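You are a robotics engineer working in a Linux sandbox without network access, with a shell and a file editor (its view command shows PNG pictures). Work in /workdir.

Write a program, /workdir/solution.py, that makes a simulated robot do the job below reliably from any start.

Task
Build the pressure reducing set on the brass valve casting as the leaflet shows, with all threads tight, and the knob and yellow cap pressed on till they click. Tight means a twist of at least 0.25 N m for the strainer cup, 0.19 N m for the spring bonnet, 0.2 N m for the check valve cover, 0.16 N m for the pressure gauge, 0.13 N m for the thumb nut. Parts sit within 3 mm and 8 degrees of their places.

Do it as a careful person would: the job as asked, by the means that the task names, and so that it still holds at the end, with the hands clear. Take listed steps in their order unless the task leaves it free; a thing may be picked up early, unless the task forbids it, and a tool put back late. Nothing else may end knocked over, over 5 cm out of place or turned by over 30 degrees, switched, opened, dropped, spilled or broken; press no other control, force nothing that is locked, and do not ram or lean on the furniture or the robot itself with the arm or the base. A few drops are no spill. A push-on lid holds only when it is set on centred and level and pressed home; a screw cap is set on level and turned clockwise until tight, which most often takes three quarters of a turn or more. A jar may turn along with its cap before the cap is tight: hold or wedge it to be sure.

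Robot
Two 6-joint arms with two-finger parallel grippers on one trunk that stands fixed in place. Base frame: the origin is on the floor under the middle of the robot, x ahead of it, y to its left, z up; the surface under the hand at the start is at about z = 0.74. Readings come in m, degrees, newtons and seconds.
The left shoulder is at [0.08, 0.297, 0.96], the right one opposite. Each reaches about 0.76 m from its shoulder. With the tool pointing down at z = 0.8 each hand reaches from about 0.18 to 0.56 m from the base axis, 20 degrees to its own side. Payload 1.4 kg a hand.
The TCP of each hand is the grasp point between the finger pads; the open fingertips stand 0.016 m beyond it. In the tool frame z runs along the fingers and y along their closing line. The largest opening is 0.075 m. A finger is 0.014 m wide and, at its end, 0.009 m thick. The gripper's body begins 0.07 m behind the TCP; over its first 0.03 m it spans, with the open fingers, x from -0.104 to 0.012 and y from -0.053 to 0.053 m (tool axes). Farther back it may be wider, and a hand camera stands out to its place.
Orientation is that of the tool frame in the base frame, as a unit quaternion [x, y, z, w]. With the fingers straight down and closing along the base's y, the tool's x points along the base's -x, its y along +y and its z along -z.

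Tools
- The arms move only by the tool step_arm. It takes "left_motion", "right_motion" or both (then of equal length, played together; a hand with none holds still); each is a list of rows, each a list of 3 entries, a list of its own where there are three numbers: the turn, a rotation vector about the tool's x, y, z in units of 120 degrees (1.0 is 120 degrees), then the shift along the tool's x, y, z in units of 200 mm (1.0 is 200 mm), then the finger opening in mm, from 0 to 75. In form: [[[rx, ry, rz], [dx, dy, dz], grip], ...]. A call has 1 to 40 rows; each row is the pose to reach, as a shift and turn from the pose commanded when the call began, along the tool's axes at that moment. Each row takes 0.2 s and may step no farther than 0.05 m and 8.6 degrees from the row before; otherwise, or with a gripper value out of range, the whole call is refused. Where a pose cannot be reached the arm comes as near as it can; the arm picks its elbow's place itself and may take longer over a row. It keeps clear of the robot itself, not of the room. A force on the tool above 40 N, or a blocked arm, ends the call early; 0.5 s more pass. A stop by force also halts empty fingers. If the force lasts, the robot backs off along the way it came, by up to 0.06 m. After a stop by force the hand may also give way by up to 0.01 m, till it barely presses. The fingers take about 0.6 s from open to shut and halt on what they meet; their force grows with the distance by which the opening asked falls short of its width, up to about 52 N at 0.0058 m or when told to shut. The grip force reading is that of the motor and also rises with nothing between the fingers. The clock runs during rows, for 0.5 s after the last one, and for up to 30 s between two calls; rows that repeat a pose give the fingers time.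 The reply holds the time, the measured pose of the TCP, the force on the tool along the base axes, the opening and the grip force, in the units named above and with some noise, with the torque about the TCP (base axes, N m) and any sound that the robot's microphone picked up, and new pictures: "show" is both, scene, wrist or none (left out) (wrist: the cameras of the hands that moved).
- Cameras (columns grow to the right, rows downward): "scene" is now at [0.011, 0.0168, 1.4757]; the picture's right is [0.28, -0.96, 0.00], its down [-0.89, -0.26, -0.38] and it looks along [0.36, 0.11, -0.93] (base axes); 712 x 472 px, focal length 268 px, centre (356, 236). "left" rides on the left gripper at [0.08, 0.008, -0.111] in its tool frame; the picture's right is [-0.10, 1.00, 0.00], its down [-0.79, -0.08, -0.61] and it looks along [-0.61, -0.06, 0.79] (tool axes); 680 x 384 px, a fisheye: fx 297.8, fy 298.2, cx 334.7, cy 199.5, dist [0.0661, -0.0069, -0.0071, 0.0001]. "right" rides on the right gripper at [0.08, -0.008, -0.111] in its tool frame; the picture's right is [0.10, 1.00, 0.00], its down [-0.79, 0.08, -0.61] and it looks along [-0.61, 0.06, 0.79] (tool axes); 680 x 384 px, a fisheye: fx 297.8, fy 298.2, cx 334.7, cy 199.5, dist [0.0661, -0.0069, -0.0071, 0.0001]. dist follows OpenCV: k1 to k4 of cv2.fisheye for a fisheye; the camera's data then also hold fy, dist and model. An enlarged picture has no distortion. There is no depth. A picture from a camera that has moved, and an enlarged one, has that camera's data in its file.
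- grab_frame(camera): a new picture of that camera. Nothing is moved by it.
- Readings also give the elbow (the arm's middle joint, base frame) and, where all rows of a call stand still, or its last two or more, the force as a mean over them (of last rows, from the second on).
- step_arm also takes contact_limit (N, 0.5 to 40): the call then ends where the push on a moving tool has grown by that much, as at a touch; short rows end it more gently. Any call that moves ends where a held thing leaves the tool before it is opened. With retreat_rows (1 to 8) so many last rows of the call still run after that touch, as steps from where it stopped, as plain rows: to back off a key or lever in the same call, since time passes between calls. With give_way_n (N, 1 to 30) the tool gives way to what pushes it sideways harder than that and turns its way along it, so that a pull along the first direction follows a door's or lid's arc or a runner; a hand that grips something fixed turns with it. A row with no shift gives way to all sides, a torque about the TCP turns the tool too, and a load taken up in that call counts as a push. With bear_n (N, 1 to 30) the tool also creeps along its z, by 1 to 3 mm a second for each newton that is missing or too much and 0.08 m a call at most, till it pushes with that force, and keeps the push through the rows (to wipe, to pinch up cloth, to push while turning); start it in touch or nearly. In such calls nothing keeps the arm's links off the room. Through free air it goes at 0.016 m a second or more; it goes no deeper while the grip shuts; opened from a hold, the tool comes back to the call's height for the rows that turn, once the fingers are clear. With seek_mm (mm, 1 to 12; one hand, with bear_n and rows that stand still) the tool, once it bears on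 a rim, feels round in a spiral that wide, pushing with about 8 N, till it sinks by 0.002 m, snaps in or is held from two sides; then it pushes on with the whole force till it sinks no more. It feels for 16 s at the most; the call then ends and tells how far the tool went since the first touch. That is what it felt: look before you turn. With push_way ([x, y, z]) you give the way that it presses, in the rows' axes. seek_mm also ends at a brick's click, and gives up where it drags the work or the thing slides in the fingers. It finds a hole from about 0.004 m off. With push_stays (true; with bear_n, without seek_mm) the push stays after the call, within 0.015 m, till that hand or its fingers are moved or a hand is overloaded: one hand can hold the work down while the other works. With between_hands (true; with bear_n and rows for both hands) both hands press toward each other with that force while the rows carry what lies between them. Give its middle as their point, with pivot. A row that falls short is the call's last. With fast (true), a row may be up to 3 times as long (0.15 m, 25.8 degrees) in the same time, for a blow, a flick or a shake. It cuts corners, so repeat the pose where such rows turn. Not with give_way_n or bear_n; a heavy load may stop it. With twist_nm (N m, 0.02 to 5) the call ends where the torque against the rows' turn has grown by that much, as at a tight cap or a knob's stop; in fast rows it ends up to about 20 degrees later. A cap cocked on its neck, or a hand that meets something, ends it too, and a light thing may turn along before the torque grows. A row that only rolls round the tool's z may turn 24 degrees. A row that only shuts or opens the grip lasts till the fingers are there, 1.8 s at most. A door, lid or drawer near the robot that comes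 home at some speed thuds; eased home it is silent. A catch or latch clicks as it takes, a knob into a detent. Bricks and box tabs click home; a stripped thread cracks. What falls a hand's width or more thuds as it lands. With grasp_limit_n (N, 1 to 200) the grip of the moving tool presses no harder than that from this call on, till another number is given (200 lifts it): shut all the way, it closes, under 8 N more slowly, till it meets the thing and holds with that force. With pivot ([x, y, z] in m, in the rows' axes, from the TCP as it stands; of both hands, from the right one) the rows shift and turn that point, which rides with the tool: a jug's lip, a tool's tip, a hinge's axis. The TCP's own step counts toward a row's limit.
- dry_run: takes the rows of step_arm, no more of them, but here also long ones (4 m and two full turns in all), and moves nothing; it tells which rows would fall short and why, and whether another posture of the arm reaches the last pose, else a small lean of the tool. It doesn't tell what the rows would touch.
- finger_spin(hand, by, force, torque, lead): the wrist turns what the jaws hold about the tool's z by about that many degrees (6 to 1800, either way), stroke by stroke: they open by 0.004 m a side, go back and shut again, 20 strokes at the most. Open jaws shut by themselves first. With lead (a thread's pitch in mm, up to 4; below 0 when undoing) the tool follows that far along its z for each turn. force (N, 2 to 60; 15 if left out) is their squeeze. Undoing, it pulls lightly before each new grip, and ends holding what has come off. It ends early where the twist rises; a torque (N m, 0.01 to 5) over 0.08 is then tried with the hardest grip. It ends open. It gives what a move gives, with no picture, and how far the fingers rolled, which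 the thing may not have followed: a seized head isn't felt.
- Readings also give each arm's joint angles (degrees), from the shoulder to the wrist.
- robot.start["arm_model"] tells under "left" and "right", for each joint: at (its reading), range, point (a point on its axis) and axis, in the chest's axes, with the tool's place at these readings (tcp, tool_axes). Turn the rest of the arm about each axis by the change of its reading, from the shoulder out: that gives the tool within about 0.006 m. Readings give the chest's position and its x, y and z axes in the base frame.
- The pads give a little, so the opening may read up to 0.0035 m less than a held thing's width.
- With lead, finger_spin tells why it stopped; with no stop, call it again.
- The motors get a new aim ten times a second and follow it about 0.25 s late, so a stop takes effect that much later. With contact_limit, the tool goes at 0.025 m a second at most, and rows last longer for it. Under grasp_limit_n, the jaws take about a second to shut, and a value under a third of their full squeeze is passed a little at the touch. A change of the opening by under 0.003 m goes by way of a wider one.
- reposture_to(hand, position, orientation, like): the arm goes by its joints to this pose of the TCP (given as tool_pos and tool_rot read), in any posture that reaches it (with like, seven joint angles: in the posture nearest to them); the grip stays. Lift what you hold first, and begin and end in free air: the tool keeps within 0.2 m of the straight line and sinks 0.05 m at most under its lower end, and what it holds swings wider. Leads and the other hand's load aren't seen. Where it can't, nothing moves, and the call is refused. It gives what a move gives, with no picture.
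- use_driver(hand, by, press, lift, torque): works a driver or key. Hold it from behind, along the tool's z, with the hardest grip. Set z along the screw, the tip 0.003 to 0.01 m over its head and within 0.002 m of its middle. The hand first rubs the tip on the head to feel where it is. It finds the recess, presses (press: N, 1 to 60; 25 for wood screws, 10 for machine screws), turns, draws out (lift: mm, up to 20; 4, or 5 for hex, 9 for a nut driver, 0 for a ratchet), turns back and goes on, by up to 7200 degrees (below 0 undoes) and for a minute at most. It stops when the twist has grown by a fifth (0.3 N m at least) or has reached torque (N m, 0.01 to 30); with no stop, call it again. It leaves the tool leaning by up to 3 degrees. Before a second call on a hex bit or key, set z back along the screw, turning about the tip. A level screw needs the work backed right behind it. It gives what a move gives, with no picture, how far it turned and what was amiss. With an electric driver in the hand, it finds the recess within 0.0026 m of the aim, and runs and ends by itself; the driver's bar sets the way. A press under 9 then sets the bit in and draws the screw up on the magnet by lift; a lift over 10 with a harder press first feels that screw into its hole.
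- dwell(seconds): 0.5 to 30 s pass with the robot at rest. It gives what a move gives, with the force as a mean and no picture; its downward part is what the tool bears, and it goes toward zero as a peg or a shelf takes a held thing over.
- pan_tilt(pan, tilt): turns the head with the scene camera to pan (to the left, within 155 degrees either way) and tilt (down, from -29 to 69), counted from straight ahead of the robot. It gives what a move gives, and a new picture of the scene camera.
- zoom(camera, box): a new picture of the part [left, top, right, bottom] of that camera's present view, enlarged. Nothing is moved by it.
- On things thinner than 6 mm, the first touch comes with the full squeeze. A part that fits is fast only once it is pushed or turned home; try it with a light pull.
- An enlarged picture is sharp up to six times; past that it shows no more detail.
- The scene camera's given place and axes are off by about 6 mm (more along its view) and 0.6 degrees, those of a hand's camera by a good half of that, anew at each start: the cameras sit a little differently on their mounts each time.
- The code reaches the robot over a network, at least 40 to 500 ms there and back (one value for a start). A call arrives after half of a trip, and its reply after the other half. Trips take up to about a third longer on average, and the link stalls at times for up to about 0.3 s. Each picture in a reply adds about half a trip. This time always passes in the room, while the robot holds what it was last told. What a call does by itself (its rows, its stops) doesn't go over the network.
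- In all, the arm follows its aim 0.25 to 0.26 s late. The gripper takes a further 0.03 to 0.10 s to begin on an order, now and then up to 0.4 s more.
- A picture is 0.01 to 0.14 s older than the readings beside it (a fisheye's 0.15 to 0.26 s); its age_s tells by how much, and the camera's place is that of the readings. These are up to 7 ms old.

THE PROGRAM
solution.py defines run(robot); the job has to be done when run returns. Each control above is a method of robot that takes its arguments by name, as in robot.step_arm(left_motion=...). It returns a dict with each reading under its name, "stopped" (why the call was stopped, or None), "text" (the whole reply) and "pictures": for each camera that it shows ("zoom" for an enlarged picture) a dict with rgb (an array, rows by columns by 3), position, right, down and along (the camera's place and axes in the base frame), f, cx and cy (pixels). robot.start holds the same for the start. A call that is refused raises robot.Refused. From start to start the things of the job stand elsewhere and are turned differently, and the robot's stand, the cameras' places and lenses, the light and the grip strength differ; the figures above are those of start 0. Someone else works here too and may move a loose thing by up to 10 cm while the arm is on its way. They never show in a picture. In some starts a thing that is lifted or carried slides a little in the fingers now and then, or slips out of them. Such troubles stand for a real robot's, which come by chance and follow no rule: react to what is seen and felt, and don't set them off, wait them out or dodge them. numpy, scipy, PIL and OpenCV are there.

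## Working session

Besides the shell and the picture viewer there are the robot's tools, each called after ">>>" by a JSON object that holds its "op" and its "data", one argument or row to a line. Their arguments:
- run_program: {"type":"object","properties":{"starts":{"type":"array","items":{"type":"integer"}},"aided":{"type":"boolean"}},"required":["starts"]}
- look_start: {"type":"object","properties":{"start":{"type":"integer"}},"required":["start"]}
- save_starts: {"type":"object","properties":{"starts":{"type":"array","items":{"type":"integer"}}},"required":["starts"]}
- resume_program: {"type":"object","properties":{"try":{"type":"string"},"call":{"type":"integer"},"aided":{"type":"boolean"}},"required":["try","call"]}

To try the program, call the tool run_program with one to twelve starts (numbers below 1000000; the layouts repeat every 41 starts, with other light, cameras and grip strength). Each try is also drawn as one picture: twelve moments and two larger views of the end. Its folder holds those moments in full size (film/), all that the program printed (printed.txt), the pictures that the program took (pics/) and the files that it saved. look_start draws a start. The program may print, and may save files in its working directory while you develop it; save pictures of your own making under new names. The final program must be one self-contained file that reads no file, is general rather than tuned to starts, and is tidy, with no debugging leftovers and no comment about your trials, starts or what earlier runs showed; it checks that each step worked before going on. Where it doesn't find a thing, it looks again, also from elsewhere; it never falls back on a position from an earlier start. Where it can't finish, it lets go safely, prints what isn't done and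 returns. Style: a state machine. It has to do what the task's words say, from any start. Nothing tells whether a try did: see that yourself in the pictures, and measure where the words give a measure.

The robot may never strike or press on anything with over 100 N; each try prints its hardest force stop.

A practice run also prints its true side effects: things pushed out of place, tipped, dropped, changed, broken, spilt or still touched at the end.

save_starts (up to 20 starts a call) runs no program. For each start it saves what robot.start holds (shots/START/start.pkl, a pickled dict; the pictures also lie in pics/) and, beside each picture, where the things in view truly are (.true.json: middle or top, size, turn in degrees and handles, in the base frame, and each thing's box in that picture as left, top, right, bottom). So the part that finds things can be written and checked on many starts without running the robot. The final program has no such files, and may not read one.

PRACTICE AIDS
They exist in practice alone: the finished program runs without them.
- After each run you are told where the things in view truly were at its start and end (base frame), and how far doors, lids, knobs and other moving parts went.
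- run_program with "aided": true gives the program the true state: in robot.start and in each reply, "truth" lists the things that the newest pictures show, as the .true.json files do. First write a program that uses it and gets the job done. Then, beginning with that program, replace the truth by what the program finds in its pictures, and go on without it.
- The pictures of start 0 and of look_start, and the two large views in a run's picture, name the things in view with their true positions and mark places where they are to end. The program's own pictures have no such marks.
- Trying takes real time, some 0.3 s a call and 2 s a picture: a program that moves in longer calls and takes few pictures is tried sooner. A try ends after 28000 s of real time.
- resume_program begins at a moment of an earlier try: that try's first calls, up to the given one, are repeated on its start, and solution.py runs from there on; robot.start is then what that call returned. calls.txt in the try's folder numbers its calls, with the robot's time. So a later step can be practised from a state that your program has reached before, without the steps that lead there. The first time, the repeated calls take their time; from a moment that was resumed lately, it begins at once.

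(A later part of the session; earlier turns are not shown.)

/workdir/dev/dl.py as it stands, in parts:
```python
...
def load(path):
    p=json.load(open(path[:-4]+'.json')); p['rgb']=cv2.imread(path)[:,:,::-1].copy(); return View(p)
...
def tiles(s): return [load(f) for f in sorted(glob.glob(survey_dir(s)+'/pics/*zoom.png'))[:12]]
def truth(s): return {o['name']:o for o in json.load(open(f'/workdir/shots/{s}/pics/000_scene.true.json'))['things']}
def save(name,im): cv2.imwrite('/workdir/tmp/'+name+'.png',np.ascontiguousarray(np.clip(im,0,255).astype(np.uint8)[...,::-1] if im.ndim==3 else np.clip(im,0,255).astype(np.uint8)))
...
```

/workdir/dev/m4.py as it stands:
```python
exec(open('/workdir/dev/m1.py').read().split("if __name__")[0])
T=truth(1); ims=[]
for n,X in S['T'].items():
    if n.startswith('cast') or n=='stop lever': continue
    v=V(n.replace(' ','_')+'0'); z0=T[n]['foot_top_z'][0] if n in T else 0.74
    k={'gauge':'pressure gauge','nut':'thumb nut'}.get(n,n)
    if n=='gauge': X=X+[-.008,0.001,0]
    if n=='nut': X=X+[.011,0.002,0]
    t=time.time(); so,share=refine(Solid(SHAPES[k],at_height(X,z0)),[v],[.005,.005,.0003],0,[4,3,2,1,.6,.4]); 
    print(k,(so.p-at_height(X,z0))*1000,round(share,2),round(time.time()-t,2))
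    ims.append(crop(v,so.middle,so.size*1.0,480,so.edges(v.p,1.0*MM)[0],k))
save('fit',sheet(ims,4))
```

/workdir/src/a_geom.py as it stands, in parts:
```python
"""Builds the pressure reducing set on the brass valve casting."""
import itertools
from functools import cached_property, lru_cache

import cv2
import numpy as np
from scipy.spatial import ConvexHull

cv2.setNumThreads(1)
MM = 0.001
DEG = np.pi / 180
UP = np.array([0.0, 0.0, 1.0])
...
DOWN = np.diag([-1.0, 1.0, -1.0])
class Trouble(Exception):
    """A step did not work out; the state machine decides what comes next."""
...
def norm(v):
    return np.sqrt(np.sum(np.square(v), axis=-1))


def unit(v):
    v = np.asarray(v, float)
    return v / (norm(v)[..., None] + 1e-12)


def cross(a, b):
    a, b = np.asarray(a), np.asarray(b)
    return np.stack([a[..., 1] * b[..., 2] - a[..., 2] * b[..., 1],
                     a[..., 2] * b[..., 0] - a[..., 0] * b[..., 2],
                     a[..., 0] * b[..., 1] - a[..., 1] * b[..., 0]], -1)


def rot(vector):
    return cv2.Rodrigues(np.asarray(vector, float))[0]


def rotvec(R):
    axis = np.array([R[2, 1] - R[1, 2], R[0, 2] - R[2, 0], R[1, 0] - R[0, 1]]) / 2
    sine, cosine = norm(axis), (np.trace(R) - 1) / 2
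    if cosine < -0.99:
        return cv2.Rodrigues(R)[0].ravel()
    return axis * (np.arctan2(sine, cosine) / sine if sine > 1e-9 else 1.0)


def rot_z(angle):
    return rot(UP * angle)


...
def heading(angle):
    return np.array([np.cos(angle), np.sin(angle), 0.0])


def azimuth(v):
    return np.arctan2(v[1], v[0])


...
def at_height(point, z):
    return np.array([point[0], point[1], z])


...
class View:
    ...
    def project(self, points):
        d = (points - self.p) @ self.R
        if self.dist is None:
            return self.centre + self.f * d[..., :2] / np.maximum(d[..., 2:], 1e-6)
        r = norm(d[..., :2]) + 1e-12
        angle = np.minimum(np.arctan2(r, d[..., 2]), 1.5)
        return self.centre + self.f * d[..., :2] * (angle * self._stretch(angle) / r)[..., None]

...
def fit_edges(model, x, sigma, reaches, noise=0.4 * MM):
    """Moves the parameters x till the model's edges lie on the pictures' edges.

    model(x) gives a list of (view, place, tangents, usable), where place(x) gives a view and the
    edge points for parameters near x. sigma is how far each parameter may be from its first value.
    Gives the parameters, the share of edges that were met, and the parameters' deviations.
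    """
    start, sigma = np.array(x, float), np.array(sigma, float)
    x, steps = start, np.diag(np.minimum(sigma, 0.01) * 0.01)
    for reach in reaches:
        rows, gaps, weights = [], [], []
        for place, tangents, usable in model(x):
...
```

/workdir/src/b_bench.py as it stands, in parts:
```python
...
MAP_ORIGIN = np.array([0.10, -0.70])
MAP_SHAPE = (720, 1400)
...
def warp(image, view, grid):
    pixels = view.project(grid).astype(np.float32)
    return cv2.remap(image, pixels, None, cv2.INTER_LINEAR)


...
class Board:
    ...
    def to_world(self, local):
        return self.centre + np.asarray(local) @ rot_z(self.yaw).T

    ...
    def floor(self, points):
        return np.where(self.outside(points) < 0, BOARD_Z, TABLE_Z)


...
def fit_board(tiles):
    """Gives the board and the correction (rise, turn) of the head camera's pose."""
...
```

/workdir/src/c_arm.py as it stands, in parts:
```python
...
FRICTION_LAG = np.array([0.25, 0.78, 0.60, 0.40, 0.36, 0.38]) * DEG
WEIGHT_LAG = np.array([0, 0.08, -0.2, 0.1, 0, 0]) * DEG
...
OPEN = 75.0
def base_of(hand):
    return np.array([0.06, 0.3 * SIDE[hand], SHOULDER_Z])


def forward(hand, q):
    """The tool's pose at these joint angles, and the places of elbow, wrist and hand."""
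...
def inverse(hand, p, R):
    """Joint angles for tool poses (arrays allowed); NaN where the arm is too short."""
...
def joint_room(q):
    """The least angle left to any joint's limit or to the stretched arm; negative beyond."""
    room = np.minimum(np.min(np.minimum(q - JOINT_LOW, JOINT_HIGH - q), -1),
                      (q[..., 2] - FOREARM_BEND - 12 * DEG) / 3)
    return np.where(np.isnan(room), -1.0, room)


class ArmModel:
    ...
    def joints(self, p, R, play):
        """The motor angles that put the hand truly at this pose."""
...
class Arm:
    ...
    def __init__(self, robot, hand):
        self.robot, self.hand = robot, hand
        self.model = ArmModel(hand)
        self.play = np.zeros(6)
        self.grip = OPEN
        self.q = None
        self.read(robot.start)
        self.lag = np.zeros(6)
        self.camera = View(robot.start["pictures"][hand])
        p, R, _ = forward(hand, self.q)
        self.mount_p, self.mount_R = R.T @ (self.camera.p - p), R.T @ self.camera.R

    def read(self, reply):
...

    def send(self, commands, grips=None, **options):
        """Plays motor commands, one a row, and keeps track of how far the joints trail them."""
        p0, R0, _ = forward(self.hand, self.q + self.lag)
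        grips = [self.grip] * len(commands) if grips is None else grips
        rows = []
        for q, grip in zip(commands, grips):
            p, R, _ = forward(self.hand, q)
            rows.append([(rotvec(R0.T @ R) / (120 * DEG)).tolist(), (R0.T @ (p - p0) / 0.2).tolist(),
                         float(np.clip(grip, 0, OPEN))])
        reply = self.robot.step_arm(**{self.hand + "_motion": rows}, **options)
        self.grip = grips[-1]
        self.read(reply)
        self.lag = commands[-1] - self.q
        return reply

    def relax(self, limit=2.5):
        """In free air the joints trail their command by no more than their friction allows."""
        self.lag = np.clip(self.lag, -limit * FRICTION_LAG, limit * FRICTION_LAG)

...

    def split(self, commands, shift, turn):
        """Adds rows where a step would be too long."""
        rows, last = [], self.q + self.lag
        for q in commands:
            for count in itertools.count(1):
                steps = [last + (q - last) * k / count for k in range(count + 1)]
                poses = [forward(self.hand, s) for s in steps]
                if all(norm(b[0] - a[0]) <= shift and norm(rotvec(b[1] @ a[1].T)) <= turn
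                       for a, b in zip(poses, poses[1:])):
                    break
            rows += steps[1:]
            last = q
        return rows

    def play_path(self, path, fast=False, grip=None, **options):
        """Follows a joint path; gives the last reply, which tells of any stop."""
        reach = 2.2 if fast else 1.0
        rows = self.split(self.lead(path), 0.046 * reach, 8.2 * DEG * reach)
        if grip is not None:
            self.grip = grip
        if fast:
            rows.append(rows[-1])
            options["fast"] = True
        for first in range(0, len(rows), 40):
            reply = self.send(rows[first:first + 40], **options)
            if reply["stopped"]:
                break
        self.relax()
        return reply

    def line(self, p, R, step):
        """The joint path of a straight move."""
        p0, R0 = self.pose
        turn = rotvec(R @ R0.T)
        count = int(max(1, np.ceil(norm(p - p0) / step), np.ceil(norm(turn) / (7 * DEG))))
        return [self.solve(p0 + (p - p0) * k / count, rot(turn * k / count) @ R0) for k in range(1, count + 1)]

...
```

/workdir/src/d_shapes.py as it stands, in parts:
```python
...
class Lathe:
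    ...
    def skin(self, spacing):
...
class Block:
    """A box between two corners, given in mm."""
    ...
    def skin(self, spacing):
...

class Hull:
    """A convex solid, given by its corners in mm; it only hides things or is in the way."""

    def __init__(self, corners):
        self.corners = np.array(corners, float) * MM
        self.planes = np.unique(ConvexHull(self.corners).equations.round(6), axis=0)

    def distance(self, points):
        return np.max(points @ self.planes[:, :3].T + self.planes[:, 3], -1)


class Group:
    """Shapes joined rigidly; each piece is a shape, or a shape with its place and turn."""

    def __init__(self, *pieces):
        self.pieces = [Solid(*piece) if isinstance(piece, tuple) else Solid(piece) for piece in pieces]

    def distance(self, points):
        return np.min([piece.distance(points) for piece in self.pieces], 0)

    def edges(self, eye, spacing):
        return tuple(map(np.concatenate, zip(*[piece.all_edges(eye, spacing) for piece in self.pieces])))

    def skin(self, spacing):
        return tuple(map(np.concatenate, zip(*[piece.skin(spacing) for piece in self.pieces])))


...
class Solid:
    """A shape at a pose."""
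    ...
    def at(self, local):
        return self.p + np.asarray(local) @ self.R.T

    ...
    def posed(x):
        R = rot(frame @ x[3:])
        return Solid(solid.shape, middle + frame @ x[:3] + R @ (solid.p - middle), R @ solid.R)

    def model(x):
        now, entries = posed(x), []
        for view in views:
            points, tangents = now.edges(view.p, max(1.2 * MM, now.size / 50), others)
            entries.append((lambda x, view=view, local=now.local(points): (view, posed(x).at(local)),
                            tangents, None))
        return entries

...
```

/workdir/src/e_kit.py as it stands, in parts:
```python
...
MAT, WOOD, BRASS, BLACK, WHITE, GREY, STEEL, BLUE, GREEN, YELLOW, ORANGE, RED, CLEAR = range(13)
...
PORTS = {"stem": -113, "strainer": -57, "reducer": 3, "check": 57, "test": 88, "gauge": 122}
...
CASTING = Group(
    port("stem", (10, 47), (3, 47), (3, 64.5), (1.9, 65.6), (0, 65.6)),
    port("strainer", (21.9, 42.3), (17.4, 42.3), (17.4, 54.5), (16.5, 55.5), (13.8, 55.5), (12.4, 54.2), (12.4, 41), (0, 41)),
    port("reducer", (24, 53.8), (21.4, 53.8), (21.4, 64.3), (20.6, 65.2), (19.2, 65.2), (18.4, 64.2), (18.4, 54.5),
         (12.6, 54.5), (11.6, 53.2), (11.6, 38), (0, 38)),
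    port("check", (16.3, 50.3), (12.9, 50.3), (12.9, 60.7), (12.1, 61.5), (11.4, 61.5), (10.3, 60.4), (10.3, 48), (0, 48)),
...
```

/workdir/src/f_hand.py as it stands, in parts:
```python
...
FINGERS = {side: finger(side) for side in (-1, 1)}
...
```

```bash
cd /workdir; cat dev/m1.py; cat dev/x_close.py; ls runs/008_start1 | head -100; cat dev/m6.py; ls runs/014_start1; cat runs/014_start1/printed.txt
```

```text
exec(open('/workdir/dev/dl.py').read())
D='/workdir/runs/008_start1/'
S=pickle.load(open(D+'S.pkl','rb'))
def V(n): return View(dict(S[n],rgb=cv2.imread(D+n+'.png')[:,:,::-1]))
def rect(v,o,a,b,ra,rb,k=6,gamma=0.6,step=10):
    A=np.arange(ra[0]*k,ra[1]*k)/k; B=np.arange(rb[1]*k,rb[0]*k,-1)/k
    G=o+MM*(A[None,:,None]*a+B[:,None,None]*b)
    im=(255*(warp(v.rgb,v,G)/255.)**gamma).astype(np.uint8).copy(); ov=im.copy()
    for x in range(int(np.ceil(ra[0]/step)*step),ra[1],step):
        c=int((x-ra[0])*k); cv2.line(ov,(c,0),(c,im.shape[0]),(0,255,255),1); cv2.putText(im,str(x),(c+2,12),0,0.4,(255,255,0),1);cv2.putText(ov,str(x),(c+2,12),0,0.4,(255,255,0),1)
    for y in range(int(np.ceil(rb[0]/step)*step),rb[1],step):
        c=int((rb[1]-y)*k); cv2.line(ov,(0,c),(im.shape[1],c),(0,255,255),1); cv2.putText(im,str(y),(2,c-2),0,0.4,(255,255,0),1);cv2.putText(ov,str(y),(2,c-2),0,0.4,(255,255,0),1)
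    return cv2.addWeighted(im,0.7,ov,0.3,0)
if __name__=='__main__':
    p,R=S['gp0']; v=V('gz0'); print(R.T@(v.p-p))
    a=rect(v,p+R[:,1]*0.042*np.sign((v.p-p)@R[:,1]),R[:,0],-R[:,2],(-110,30),(-25,115),5)
    p,R=S['gp2']; v=V('gz2'); print(R.T@(v.p-p))
    b=rect(v,p,R[:,1],-R[:,2],(-70,70),(-25,115),5)
    p,R=S['gp1']; v=V('gz1'); print(R.T@(v.p-p))
    c=rect(v,p,R[:,1],-R[:,2],(-70,70),(-25,115),5)
    save('grip_r',np.hstack([a,b,c]))

import pickle, time
np.set_printoptions(precision=2,suppress=True,linewidth=200)
def keep(store,name,v):
    cv2.imwrite(name+'.png',v.rgb[:,:,::-1]); store[name]=dict(position=v.p,right=v.R[:,0],down=v.R[:,1],along=v.R[:,2],f=v.f[0],fy=v.f[1],cx=v.centre[0],cy=v.centre[1],**({} if v.dist is None else dict(dist=v.dist,model='fisheye')))
def look(arm,X,dist,elev,az):
    d=np.cos(elev)*heading(az)-np.sin(elev)*UP
    R=rot_z(az)@rot([0,-(52.5*DEG-elev),0])@DOWN
    p=X-dist*d-R@arm.mount_p
    return p,R
def run(robot):
    rig=Rig(robot); tiles=rig.survey(); S={}
    T={o['name']:np.array(o['centre']) for o in robot.start['truth']}
    off=rig.board.centre-(T['strainer mesh']-[0.1,0.14,0]); off[2]=0; print('off',off*1000)
    T={k:v+off for k,v in T.items()}; S['T']=T
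    T['gauge']=tiles[6].on_plane(best(tiles,[0.365,-0.075]),0.76) if 0 else np.array([0.362,-0.078,0.761])+off
    T['nut']=np.array([0.548,-0.09,0.747])+off
    c=T.pop('valve casting'); u=heading(86*DEG)
    for k,s in enumerate((-0.11,-0.045,0.01,0.06,0.115)): T[f'cast{k}']=at_height(c+s*u,0.79)
    for hand in ('left','right'):
        arm=rig.arms[hand]; print(hand,rig.calibrate(hand),arm.model.x[:6]/DEG)
        for n,X in sorted(T.items(),key=lambda kv:kv[1][1]):
            if (X[1]>0.03)!=(hand=='left'): continue
            az=azimuth(X-base_of(hand))
            for j,(el,da,dist) in enumerate(((30,0,0.30),(75,0,0.25)) if n.startswith('cast') else ((30,0,0.30),)):
                try:
                    p,R=look(arm,X,dist,el*DEG,az+da*DEG)
                    try: q=arm.solve(p,R)
                    except Trouble:
                        p,R=look(arm,X,dist,45*DEG if el<50 else 62*DEG,az+da*DEG); q=arm.solve(p,R)
                    arm.play_path([q],fast=True)
                except Trouble as e: print(n,e); continue
                e0=(arm.pose[0]-p)*1000; errs=[]
                for i in range(3 if n.startswith('c') else 0):
                    arm.play_path([arm.solve(p,R)]); errs.append((arm.pose[0]-p)*1000)
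                b=arm.pose; w,ok=rig.hand_view(hand); a=arm.pose
                print(n,ok,'learn',(a[0]-b[0])*1000,rotvec(a[1]@b[1].T)/DEG,'move',e0,*errs)
                keep(S,n.replace(' ','_')+str(j),rig.hand_zoom(hand,w,X,0.045))
        rig.park(hand)
    L,Rr=rig.arms['left'],rig.arms['right']; X=np.array([0.33,-0.15,0.9])
    Rr.play_path([Rr.solve(X,tool_down(0))],fast=True)
    p,R=look(L,X+[0,0,0.12],0.47,0,-90*DEG); L.play_path([L.solve(p,R)],fast=True)
    for j,(yaw,g) in enumerate(((0,75),(90,75),(90,20),(-45,40))):
        Rr.play_path([Rr.solve(X,tool_down(yaw*DEG))]*4,grip=g)
        w,ok=rig.hand_view('left'); keep(S,f'gw{j}',w); keep(S,f'gz{j}',rig.hand_zoom('left',w,X+[0,0,0.03],0.06)); S[f'gp{j}']=Rr.pose
        keep(S,f'gs{j}',rig.head_zoom(X+[0,0,0.05]))
    pickle.dump(S,open('S.pkl','wb'))
S.pkl
calls.txt
cast00.png
cast01.png
cast10.png
cast11.png
cast20.png
cast21.png
cast30.png
cast31.png
cast40.png
cast41.png
check_valve0.png
check_valve_cover0.png
coil_spring0.png
cup_seal0.png
diaphragm0.png
fibre_washer0.png
film
film.png
gauge0.png
gs0.png
gs1.png
gs2.png
gs3.png
gw0.png
gw1.png
gw2.png
gw3.png
gz0.png
gz1.png
gz2.png
gz3.png
nut0.png
pics
printed.txt
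reducer_cartridge0.png
setting_knob0.png
slip_ring0.png
solution.py
spring_bonnet0.png
spring_plate0.png
stop_lever0.png
strainer_cup0.png
strainer_mesh0.png
test_point_cap0.png
exec(open('/workdir/dev/m1.py').read().split("if __name__")[0])
u=heading(86.3*DEG); w=cross(UP,u); o=at_height(S['T']['cast2']-0.01*u,0.74)-w*0.001
a=rect(V('cast01'),o+UP*0.048,u,w,(-170,-90),(-35,35),7,0.7,5)
b=rect(V('cast11'),o+UP*0.006,u,w,(-95,-15),(-15,55),7,0.7,5)
c=rect(V('cast41'),o+UP*0.006,u,w,(70,170),(-20,50),7,0.7,5)
X=S['T']['stop lever']; v=V('check_valve0'); v2=V('stop_lever0')
d=rect(v2,at_height(X,.772),np.array([0,1.,0]),np.array([-1.,0,0]),(-45,45),(-20,25),7,0.9,5)
e=rect(v2,at_height(X,.754)-[.0085,0,0],np.array([0,1.,0]),UP,(-45,45),(-10,35),7,0.9,5)
T=tiles(1); t=best_tile(T,[.35,.224,.77]); f=rect(t,np.array([.35,.224,.772])+[.008,.0035,0],np.array([0,1.,0]),np.array([-1.,0,0]),(-40,40),(-20,25),7,1,5)
save('fit',np.vstack([np.hstack([a,b,c]),np.hstack([d,e,f])]))
calls.txt
done_cup_seal.json
done_cup_seal.png
film
film.png
held_left_cup_seal.json
held_left_cup_seal.png
held_right_cup_seal.json
held_right_cup_seal.png
pick_left_cup_seal.json
pick_left_cup_seal.png
pick_left_strainer_mesh.json
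pick_left_strainer_mesh.png
pick_right_cup_seal.json
pick_right_cup_seal.png
pics
port_cup_seal.json
port_cup_seal.png
printed.txt
solution.py
st_84.pkl
casting [ 0.64 -0.23 -0.03] 0.5651240830277929
pick left cup seal mat True moved [-0.94  0.27  0.01] share 0.72 err [2.73 0.31 2.22] width 41.7 41.7 gf 16.6
  held cup seal [ 3.31  0.18 15.77] was [ 1.86  0.02 17.25] axis [  0.37   0.04 -57.29] share 0.63
  put [-1.88  3.33  1.02] True
pick right cup seal mat True moved [-0.55 -0.53  0.09] share 0.81 err [1.63 1.29 0.45] width 42.0 42.0 gf 16.4
  held cup seal [ 2.95 -0.09 16.41] was [ 1.77 -0.   18.  ] axis [  0.5    0.3  -57.29] share 0.65
  port moved [ 0.62 -0.07 -0.21] share 0.50 settle [ 1.13 -0.36 -3.48]
  down [ 0.19 -0.29 50.74] tilt [0.52 0.12] F [-0.7  0.1  1.1] Tz -0.01 w 42.099999999999994 stopped in row 4 (right hand): the force on the tool changed
  TRUE [ 0.68 -1.12] [41. 62.] tilt 17 yaw -118.0 casting [0.465, -0.198, 0.773] 86.0
[stash 84 t=91 cup seal]
Traceback (most recent call last):
  File "solution.py", line 1283, in run
    relay(w,n); insert(w,robot,n,0); stash(robot,w,n)
    ~~~~~^^^^^
  File "solution.py", line 1234, in relay
    held=pick(w,'left',name,yaw); put(w,'left',name,held,np.array([0.28,-0.03,TABLE_Z]),yaw if name=='stop lever' else -30*DEG)
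  File "solution.py", line 1213, in pick
    arm.move(at_height(G,max(G[2]+0.008,top_of(so)+FINGERTIP-0.008)),R); arm.move(G+UP*0.003,R,step=0.01); arm.settle(G+UP*0.0005,R,0.9*MM,3); e=(arm.pose[0]-G)*1000
    ~~~~~~~~^^^^^^^^^^^^^^^^^^^^^^^^^^^^^^^^^^^^^^^^^^^^^^^^^^^^^^^^^^^
  File "solution.py", line 692, in move
    return self.play_path(self.line(p, R, step), **options)
                          ~~~~~~~~~^^^^^^^^^^^^
  File "solution.py", line 689, in line
    return [self.solve(p0 + (p - p0) * k / count, rot(turn * k / count) @ R0) for k in range(1, count + 1)]
            ~~~~~~~~~~^^^^^^^^^^^^^^^^^^^^^^^^^^^^^^^^^^^^^^^^^^^^^^^^^^^^^^^
  File "solution.py", line 621, in solve
    raise Trouble(f"the {self.hand} arm cannot reach there")
<run_path>.Trouble: the left arm cannot reach there
```

```bash
cd /workdir; python3 dev/m4.py
```

```text
strainer mesh [ 1.    1.53 -0.02] 0.43 0.18
cup seal [-0.87  0.48  0.05] 0.53 0.15
reducer cartridge [-0.35  1.04 -0.03] 0.69 0.14
diaphragm [-0.55  1.53 -0.04] 0.57 0.14
slip ring [2.14 0.12 0.05] 0.57 0.15
coil spring [-0.61  0.24 -0.02] 0.48 0.42
spring plate [1.59 2.45 0.09] 0.79 0.15
check valve [ 6.46 -2.12  0.05] 0.58 0.13
fibre washer [-0.33  1.08 -0.01] 0.51 0.13
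strainer cup [-1.16  2.    0.11] 0.39 0.2
spring bonnet [ 1.23  1.41 -0.13] 0.37 0.22
setting knob [-0.86  0.97  0.05] 0.55 0.12
check valve cover [0.17 0.64 0.05] 0.54 0.22
test point cap [ 0.18  0.15 -0.01] 0.74 0.11
pressure gauge [-1.73 -0.83  0.21] 0.55 0.19
thumb nut [2.42 2.53 0.02] 0.61 0.13
```

View /workdir/tmp/fit.png

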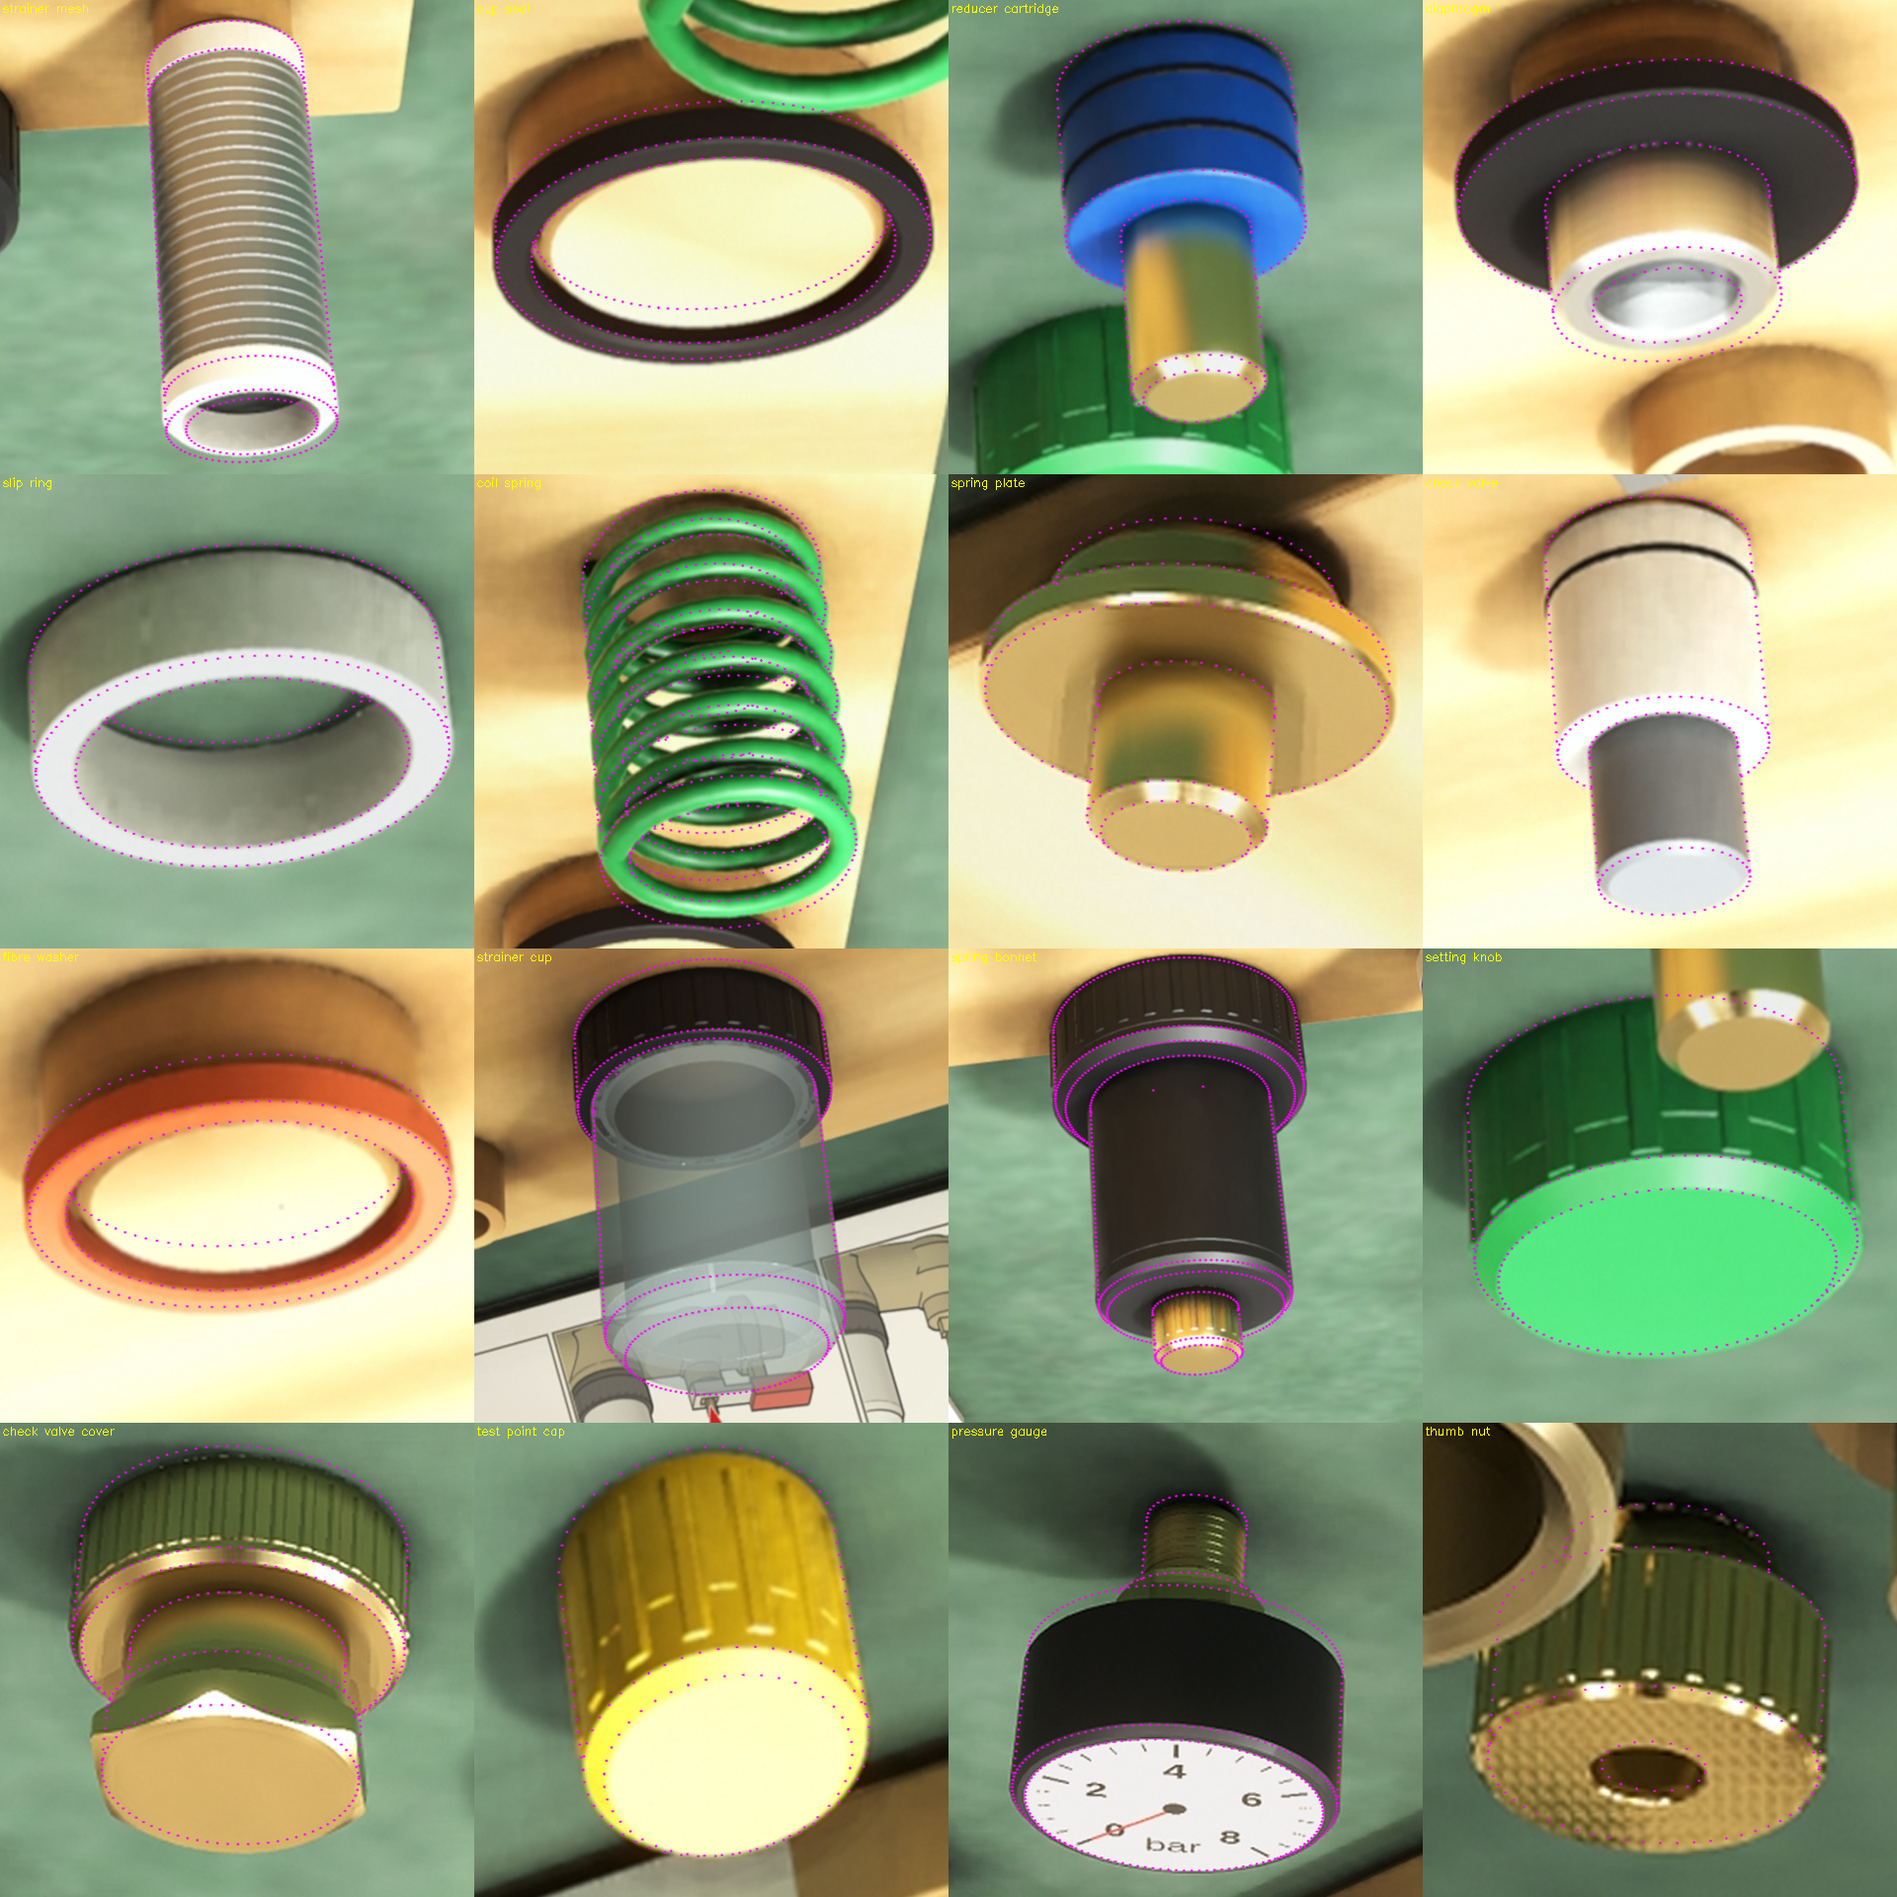

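```bash
cd /workdir; cat > dev/t11.py <<'EOF'
exec(open('/workdir/dev/dl.py').read())
for s in range(20):
    T=truth(s); c=T.get('valve casting')
    if not c: print(s,'none'); continue
    C=np.array(c['centre']); u=heading(c['yaw']*DEG if 'yaw' in c else 0); out=[]
    for port,z in (('stem',.82),('strainer',.905),('strainer',.84),('reducer',.915),('reducer',.85),('check',.83),('gauge',.83)):
        X=at_height(C+PORTS[port]*MM*u,z); az=azimuth(X-base_of('right'))
        ys=np.arange(-130,131,5); Rs=np.array([rot_z(az+y*DEG)@DOWN for y in ys])
        ok=joint_room(inverse('right',X,Rs))>1.0*DEG
        out.append(f'{port[:3]} {norm((X-base_of("right"))[:2]):.3f} {ok.sum()*5:3d}')
    print(s,C[:2],c.get('yaw'),' | '.join(out))
print(json.dumps(truth(1)['valve casting'])); print([ (k,v) for k,v in json.load(open('/workdir/shots/1/pics/000_scene.true.json')).items() if k!='things'])
EOF
python3 dev/t11.py; cat runs/014_start1/calls.txt | tail -50 | cut -c1-150
```

```text
0 [ 0.37 -0.15] -89.0 ste 0.407 245 | str 0.374 245 | str 0.374 245 | red 0.346 245 | red 0.346 245 | che 0.327 245 | gau 0.316 245
1 [ 0.47 -0.2 ] 86.0 ste 0.397 245 | str 0.404 245 | str 0.404 245 | red 0.419 245 | red 0.419 245 | che 0.439 245 | gau 0.470 245
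2 [ 0.34 -0.32] -90.0 ste 0.297 245 | str 0.284 245 | str 0.284 245 | red 0.283 245 | red 0.283 245 | che 0.292 245 | gau 0.316 245
3 [ 0.26 -0.2 ] -83.0 ste 0.288 245 | str 0.254 255 | str 0.254 255 | red 0.228 255 | red 0.228 255 | che 0.216 255 | gau 0.220 255
4 [ 0.41 -0.2 ] -86.0 ste 0.404 245 | str 0.381 245 | str 0.381 245 | red 0.364 245 | red 0.364 245 | che 0.357 245 | gau 0.359 245
5 [ 0.5  -0.15] -99.0 ste 0.526  50 | str 0.493  60 | str 0.493 130 | red 0.462 130 | red 0.462 245 | che 0.439 245 | gau 0.420 245
6 [ 0.46 -0.19] -80.0 ste 0.439 245 | str 0.423 245 | str 0.423 245 | red 0.413 245 | red 0.413 245 | che 0.412 245 | gau 0.420 245
7 [ 0.49 -0.18] 95.0 ste 0.436 245 | str 0.436 245 | str 0.436 245 | red 0.443 220 | red 0.443 245 | che 0.457 245 | gau 0.481 190
8 [ 0.42 -0.32] -110.0 ste 0.407 245 | str 0.380 245 | str 0.380 245 | red 0.359 245 | red 0.359 245 | che 0.347 245 | gau 0.344 245
9 [ 0.41 -0.24] 89.0 ste 0.356 245 | str 0.353 245 | str 0.353 245 | red 0.359 245 | red 0.359 245 | che 0.373 245 | gau 0.399 245
10 [ 0.37 -0.28] -91.0 ste 0.338 245 | str 0.319 245 | str 0.319 245 | red 0.310 245 | red 0.310 245 | che 0.312 245 | gau 0.326 245
11 [ 0.34 -0.3 ] -102.0 ste 0.320 245 | str 0.295 245 | str 0.295 245 | red 0.277 255 | red 0.277 255 | che 0.273 255 | gau 0.281 255
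12 [ 0.31 -0.24] -77.0 ste 0.281 255 | str 0.263 255 | str 0.263 255 | red 0.256 255 | red 0.256 255 | che 0.261 255 | gau 0.281 255
13 [ 0.51 -0.23] 72.0 ste 0.415 245 | str 0.431 245 | str 0.431 245 | red 0.455 150 | red 0.455 245 | che 0.482 180 | gau 0.520  60
14 [ 0.41 -0.32] 88.0 ste 0.366 245 | str 0.352 245 | str 0.352 245 | red 0.346 245 | red 0.346 245 | che 0.350 245 | gau 0.365 245
15 [ 0.54 -0.26] 71.0 ste 0.446 245 | str 0.459 160 | str 0.459 245 | red 0.480  80 | red 0.480 170 | che 0.504 100 | gau 0.539  10
16 [ 0.36 -0.29] -73.0 ste 0.287 245 | str 0.286 245 | str 0.286 245 | red 0.297 245 | red 0.297 245 | che 0.316 245 | gau 0.350 245
17 [ 0.34 -0.14] 99.0 ste 0.303 245 | str 0.309 245 | str 0.309 245 | red 0.325 245 | red 0.325 245 | che 0.348 245 | gau 0.384 245
18 [ 0.41 -0.18] -92.0 ste 0.423 245 | str 0.394 245 | str 0.394 245 | red 0.369 245 | red 0.369 245 | che 0.353 245 | gau 0.346 245
19 [ 0.48 -0.3 ] -16.0 ste 0.317 245 | str 0.370 245 | str 0.370 245 | red 0.427 245 | red 0.427 245 | che 0.479 200 | gau 0.542   0
{"name": "valve casting", "centre": [0.465, -0.198, 0.773], "size": [0.325, 0.072, 0.066], "yaw": 86.0, "tilt": 0, "foot_top_z": [0.74, 0.806], "box": [364, 213, 480, 244]}
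[('time_s', 0.0)]
38 36.9 s grab_frame
39 43.1 s step_arm
40 45.1 s step_arm
41 46.0 s step_arm
42 46.0 s grab_frame
43 46.6 s zoom
44 47.7 s step_arm
45 48.5 s step_arm
46 49.4 s step_arm
47 50.2 s step_arm
48 51.0 s step_arm
49 53.7 s step_arm
50 54.7 s step_arm
51 57.2 s step_arm
52 58.3 s step_arm
53 58.4 s grab_frame
54 58.9 s zoom
55 60.0 s step_arm
56 61.2 s step_arm
57 62.2 s step_arm
58 63.2 s step_arm
59 65.8 s step_arm
60 67.5 s step_arm
61 68.5 s step_arm
62 68.6 s grab_frame
63 69.0 s zoom
64 70.1 s step_arm
65 71.0 s step_arm
66 71.8 s step_arm
67 72.6 s step_arm
68 73.6 s step_arm
69 76.0 s step_arm
70 77.0 s step_arm
71 79.4 s step_arm
72 80.2 s step_arm
73 80.3 s grab_frame
74 80.9 s zoom
75 81.2 s zoom
76 82.8 s step_arm
77 83.8 s step_arm
78 84.6 s step_arm
79 85.4 s step_arm
80 86.2 s step_arm
81 88.2 s step_arm
82 89.4 s step_arm
83 91.0 s step_arm
84 91.2 s zoom
85 93.1 s step_arm
86 93.2 s grab_frame
87 93.6 s zoom
```

```bash
cd /workdir; cat > dev/t12.py <<'EOF'
exec(open('/workdir/dev/dl.py').read())
ims=[]
for s in (1,4,12):
    T=tiles(s); b,rise,tilt=fit_board(T); T=[v.posed(v.p+UP*rise,tilt@v.R) for v in T]
    k=2; xs=np.arange(145*k,-145*k,-1)/k; ys=np.arange(180*k,-180*k,-1)/k
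    G=b.to_world(np.stack(np.broadcast_arrays(xs[:,None]*MM,ys[None]*MM,0.010),-1))
    acc=0;W=0
    for v in T:
        u=v.project(G); w=np.clip(np.minimum(u,v.size-u).min(-1),0,None)[...,None]**4; acc=acc+warp(v.rgb,v,G)*w; W=W+w
    im=(acc/(W+1e-9)).astype(np.uint8).copy()
    for x in range(-140,141,20): cv2.line(im,(0,(145-x)*k),(8,(145-x)*k),(255,0,255)); cv2.putText(im,str(x),(8,(145-x)*k+4),0,.35,(255,0,255))
    for y in range(-160,161,20): cv2.line(im,((180-y)*k,0),((180-y)*k,8),(255,0,255)); cv2.putText(im,str(y),((180-y)*k-10,20),0,.35,(255,0,255))
    for x,y,r in ((100,140,15),(-38,140,21),(-38,70,14),(-38,-70,16),(30,70,15),(100,-140,14)): cv2.circle(im,((180-y)*k,(145-x)*k),r*k,(0,255,255),1)
    ims.append(im)
save('fit',np.hstack(ims))
EOF
python3 dev/t12.py
```

```text
(no output)
```

View /workdir/tmp/fit.png

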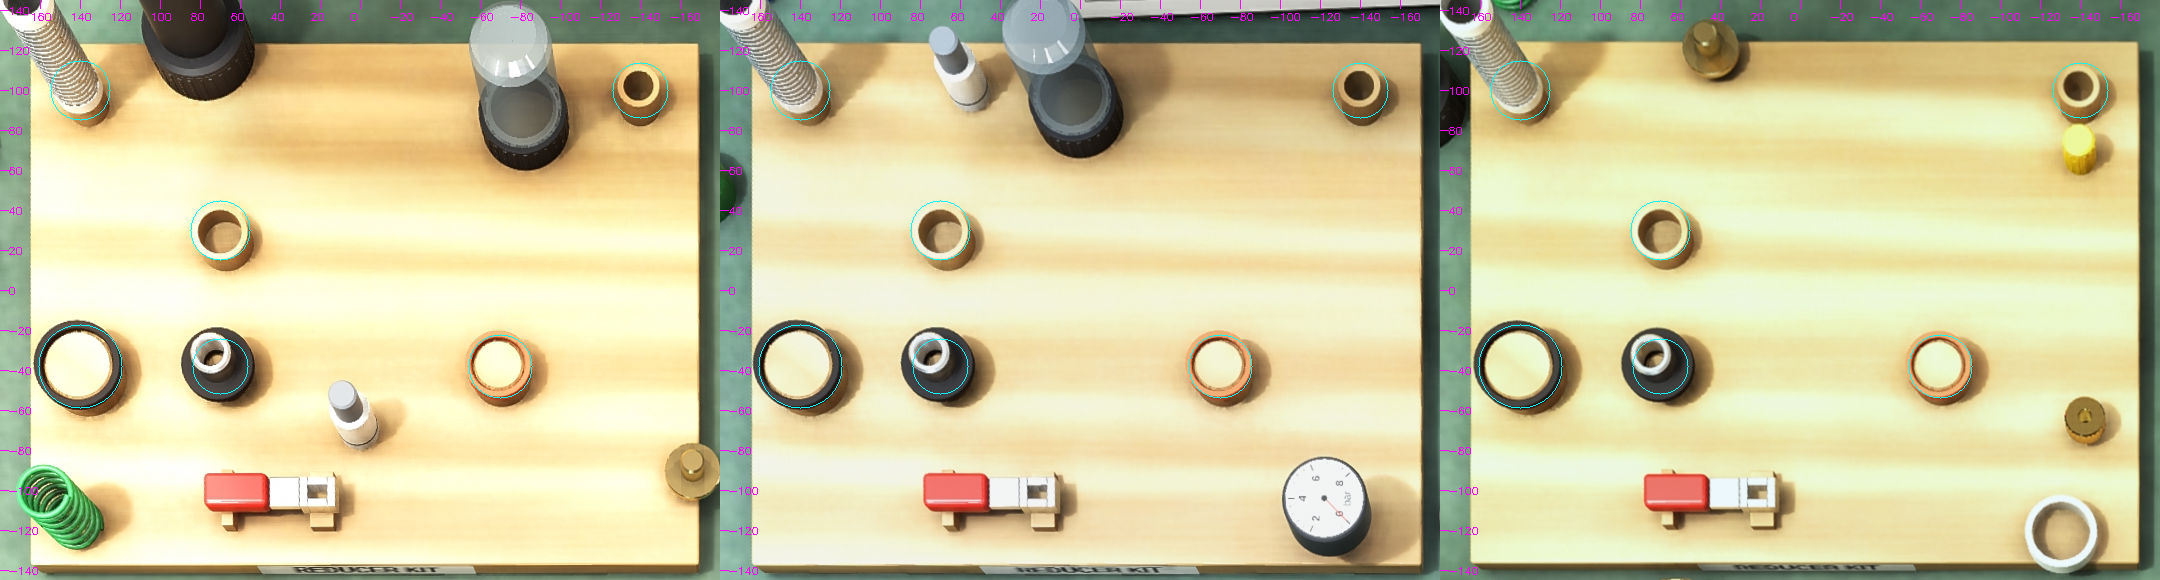

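```bash
cd /workdir; python3 - <<'EOF'
import re
s=open('src/c_arm.py').read()
s=s.replace('''        self.lag = np.zeros(6)
        self.camera =''','''        self.lag, self.bias = np.zeros(6), WEIGHT_LAG.copy()
        self.camera =''')
old=s[s.index("    def relax(self"):s.index("    def split(self")]
new='''    def halted(self, reply):
        """After a call that the robot ended itself, the command lies where the tool is."""
        self.read(reply)
        self.lag = np.zeros(6)

    def lead(self, path):
        """Commands that lead a joint path by the friction, so that the joints follow it."""
        commands, last, lag = [], self.q, self.lag
        softness = (0.25 + 0.9 * np.exp(-norm(path[-1] - self.q) / (1.5 * DEG))) * DEG
        for q in path:
            step = q - last
            lag = lag + (self.bias + np.sign(step) * FRICTION_LAG - lag) * (1 - np.exp(-np.abs(step) / softness))
            commands.append(q + lag)
            last = q
        return commands

'''
s=s.replace(old,new)
old=s[s.index("    def play_path(self"):s.index("    def line(self")]
new='''    def play_path(self, path, fast=False, grip=None, **options):
        """Follows a joint path; gives the last reply, which tells of any stop."""
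        reach, commands = 2.2 if fast else 1.0, self.lead(path)
        rows = self.split(commands, 0.046 * reach, 8.2 * DEG * reach)
        if grip is not None:
            self.grip = grip
        if fast:
            rows.append(rows[-1])
            options["fast"] = True
        for first in range(0, len(rows), 40):
            reply = self.send(rows[first:first + 40], **options)
            if reply["stopped"]:
                self.halted(reply)
                return reply
        sliding = np.abs(commands[-1] - path[-1] - self.bias) > 0.8 * FRICTION_LAG
        surprise = np.clip(path[-1] - self.q, -FRICTION_LAG, FRICTION_LAG)
        self.bias = np.clip(self.bias + (0.2 if fast else 0.6) * sliding * surprise, -FRICTION_LAG, FRICTION_LAG)
        self.lag = np.clip(self.lag, -3 * FRICTION_LAG, 3 * FRICTION_LAG)
        return reply

'''
s=s.replace(old,new)
s=s.replace('''    def send(self, commands''','''    def solve_near(self, p, R):
        """As solve, but the tool may lean outward to reach farther."""
        side = cross(unit(at_height(p - base_of(self.hand), 0)), UP)
        for lean in np.arange(0, 50, 4) * DEG:
            q = self.model.joints(p, rot(side * lean) @ R, self.play)
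            if joint_room(q) >= 0:
                return q
        raise Trouble(f"the {self.hand} arm cannot reach there")

    def room(self, p, R):
        """Roughly how far the joints would be from their limits at these poses."""
        return joint_room(inverse(self.hand, p, R) - self.model.x[:6])

    def rows(self, commands, grips):
        p0, R0, _ = forward(self.hand, self.q + self.lag)
        poses = [forward(self.hand, q)[:2] for q in commands]
        return {self.hand + "_motion": [
            [(rotvec(R0.T @ R) / (120 * DEG)).tolist(), (R0.T @ (p - p0) / 0.2).tolist(),
             float(np.clip(grip, 0, OPEN))] for (p, R), grip in zip(poses, grips)]}

    def clears_body(self, postures):
        """Asks the robot whether these postures keep clear of its own body."""
        if min(forward(self.hand, q)[0][0] for q in postures) > 0.36:
            return True
        commands = [*np.linspace(self.q, postures[0], 7)[1:-1], *postures]
        text = self.robot.dry_run(**self.rows(commands, [self.grip] * len(commands)))["text"]
        short = re.search(r"fall short: row ([\\d, ]+)", text)
        return not short or max(map(int, re.findall(r"\\d+", short[1]))) <= 5

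    def send(self, commands''')
old=s[s.index("        p0, R0, _ = forward(self.hand, self.q + self.lag)\n        grips = [self"):s.index("        self.grip = grips[-1]")]
s=s.replace(old,'''        grips = [self.grip] * len(commands) if grips is None else grips
        reply = self.robot.step_arm(**self.rows(commands, grips), **options)
''')
open('src/c_arm.py','w').write(s)
s=open('src/a_geom.py').read()
s=s.replace("import itertools\n","import itertools\nimport re\n").replace("from scipy.spatial import ConvexHull\n","")
s=s.replace("a list of (view, place, tangents, usable)","a list of (place, tangents, usable)")
open('src/a_geom.py','w').write(s)
s=open('src/d_shapes.py').read()
old=s[s.index("class Hull:"):s.index("class Group:")]
new='''class Hull:
    """A convex solid, given by its corners in mm; it only hides things."""

    def __init__(self, corners):
        self.corners = np.array(corners, float) * MM
        planes = []
        for a, b, c in itertools.combinations(self.corners, 3):
            for normal in unit(cross(b - a, c - a) * [[1e6], [-1e6]]):
                if norm(normal) > 0.9 and np.max((self.corners - a) @ normal) < 1e-7:
                    planes.append([*normal, -normal @ a])
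        self.planes = np.unique(np.round(planes, 5), axis=0)

    def distance(self, points):
        return np.max(points @ self.planes[:, :3].T + self.planes[:, 3], -1)


'''
s=s.replace(old,new)
open('src/d_shapes.py','w').write(s)
EOF
cat > src/g_plan.py <<'EOF'


# ---------------------------------------------------------------- room for the gripper

FINGER_BULK = np.array([(-62, -94, 30), (-50, -94, 30), (-36, -58, 23), (-5, -26, 9), (16.5, -5.4, 5)])


def box_outline(low, high, spacing):
    return Block(low, high, BLACK).skin(spacing * MM)[0]


HAND_BULK = np.concatenate([box_outline((-107, -56, -102), (15, 56, -60), 7),
                            box_outline((-80, -36, -180), (-8, 36, -102), 9),
                            box_outline((15, -34, -145), (108, 34, -86), 8)])


@lru_cache(maxsize=64)
def gripper_cloud(shut, opened):
    """Points in the tool frame that cover the gripper while it shuts; the openings are in mm."""
    points = []
    for z in np.r_[16.5:-8:-2.5, -10:-62:-6]:
        back, thick = (np.interp(z, FINGER_BULK[:, 0], FINGER_BULK[:, k]) for k in (1, 2))
        spacing, inner, outer = 3 if z > -8 else 7, shut / 2, opened / 2 + thick
        xs, ys = (np.linspace(a, b, int((b - a) / spacing) + 2) for a, b in ((back, 5.6), (inner, outer)))
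        points += [(x, side * y, z) for x in xs for y in ys for side in (-1, 1)
                   if z > 16 or x in (back, 5.6) or y in (inner, outer)]
    return np.r_[np.array(points) * MM, HAND_BULK]


def placed(cloud, p, R):
    """A cloud of points at each of several poses."""
    return p[..., None, :] + cloud @ np.swapaxes(R, -1, -2)


def cells_of(points):
    cells = np.rint((points[..., :2] - MAP_ORIGIN) / MM).astype(np.int32)
    return np.clip(cells[..., 0], 0, MAP_SHAPE[0] - 1), np.clip(cells[..., 1], 0, MAP_SHAPE[1] - 1)


class Terrain:
    """The heights of everything on the bench; the gripper always comes from above."""

    MARGINS = np.array([1.5, 3, 6, 10]) * MM

    def __init__(self, floor, solids):
        self.floor, self.things = floor, np.zeros(MAP_SHAPE, np.float32)
        for solid in solids:
            points = solid.skin(1.5 * MM)[0]
            np.maximum.at(self.things, cells_of(points), points[:, 2].astype(np.float32))

    def heights(self, points, margin):
        """The lowest that each point may be, to keep a margin from things."""
        (rows, columns), reach = cells_of(points), int(margin / MM + 0.6)
        top, left = max(rows.min() - reach, 0), max(columns.min() - reach, 0)
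        part = slice(top, rows.max() + reach + 1), slice(left, columns.max() + reach + 1)
        kernel = cv2.getStructuringElement(cv2.MORPH_ELLIPSE if reach < 11 else cv2.MORPH_RECT, (2 * reach + 1,) * 2)
        level = cv2.dilate(np.maximum(self.floor[part], self.things[part] + np.float32(0.7 * margin)), kernel)
        return level[rows - top, columns - left]

    def overlap(self, points, margin):
        """How far each cloud of points would have to rise."""
        return np.max(self.heights(points, margin) - points[..., 2], -1)

    def room(self, points):
        """The margin that each cloud keeps; zero where it would touch something."""
        room, free = np.zeros(len(points)), np.ones(len(points), bool)
        for margin in self.MARGINS:
            if free.any():
                free[free] = self.overlap(points[free], margin) < 0.6 * MM
                room[free] = margin
        return room
EOF
sed -i '/^FINGER_BULK/!b' src/g_plan.py; python3 -c "
exec(open('/workdir/dev/dl.py').read())
print(len(gripper_cloud(20,36)),len(HAND_BULK),[len(p.shape.planes) for p in FINGERS[1].pieces]); import numpy; print(numpy.__version__)
t=time.time(); c=Solid(CASTING,(.4,-.2,.74)); T=Terrain(np.full(MAP_SHAPE,.74,np.float32),[c]); print(time.time()-t); t=time.time(); T=Terrain(T.floor,[c]); print(time.time()-t)
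"
```

```text
2862 1766 [6, 6, 6, 6]
2.3.5
0.4133906364440918
0.0057108402252197266
```

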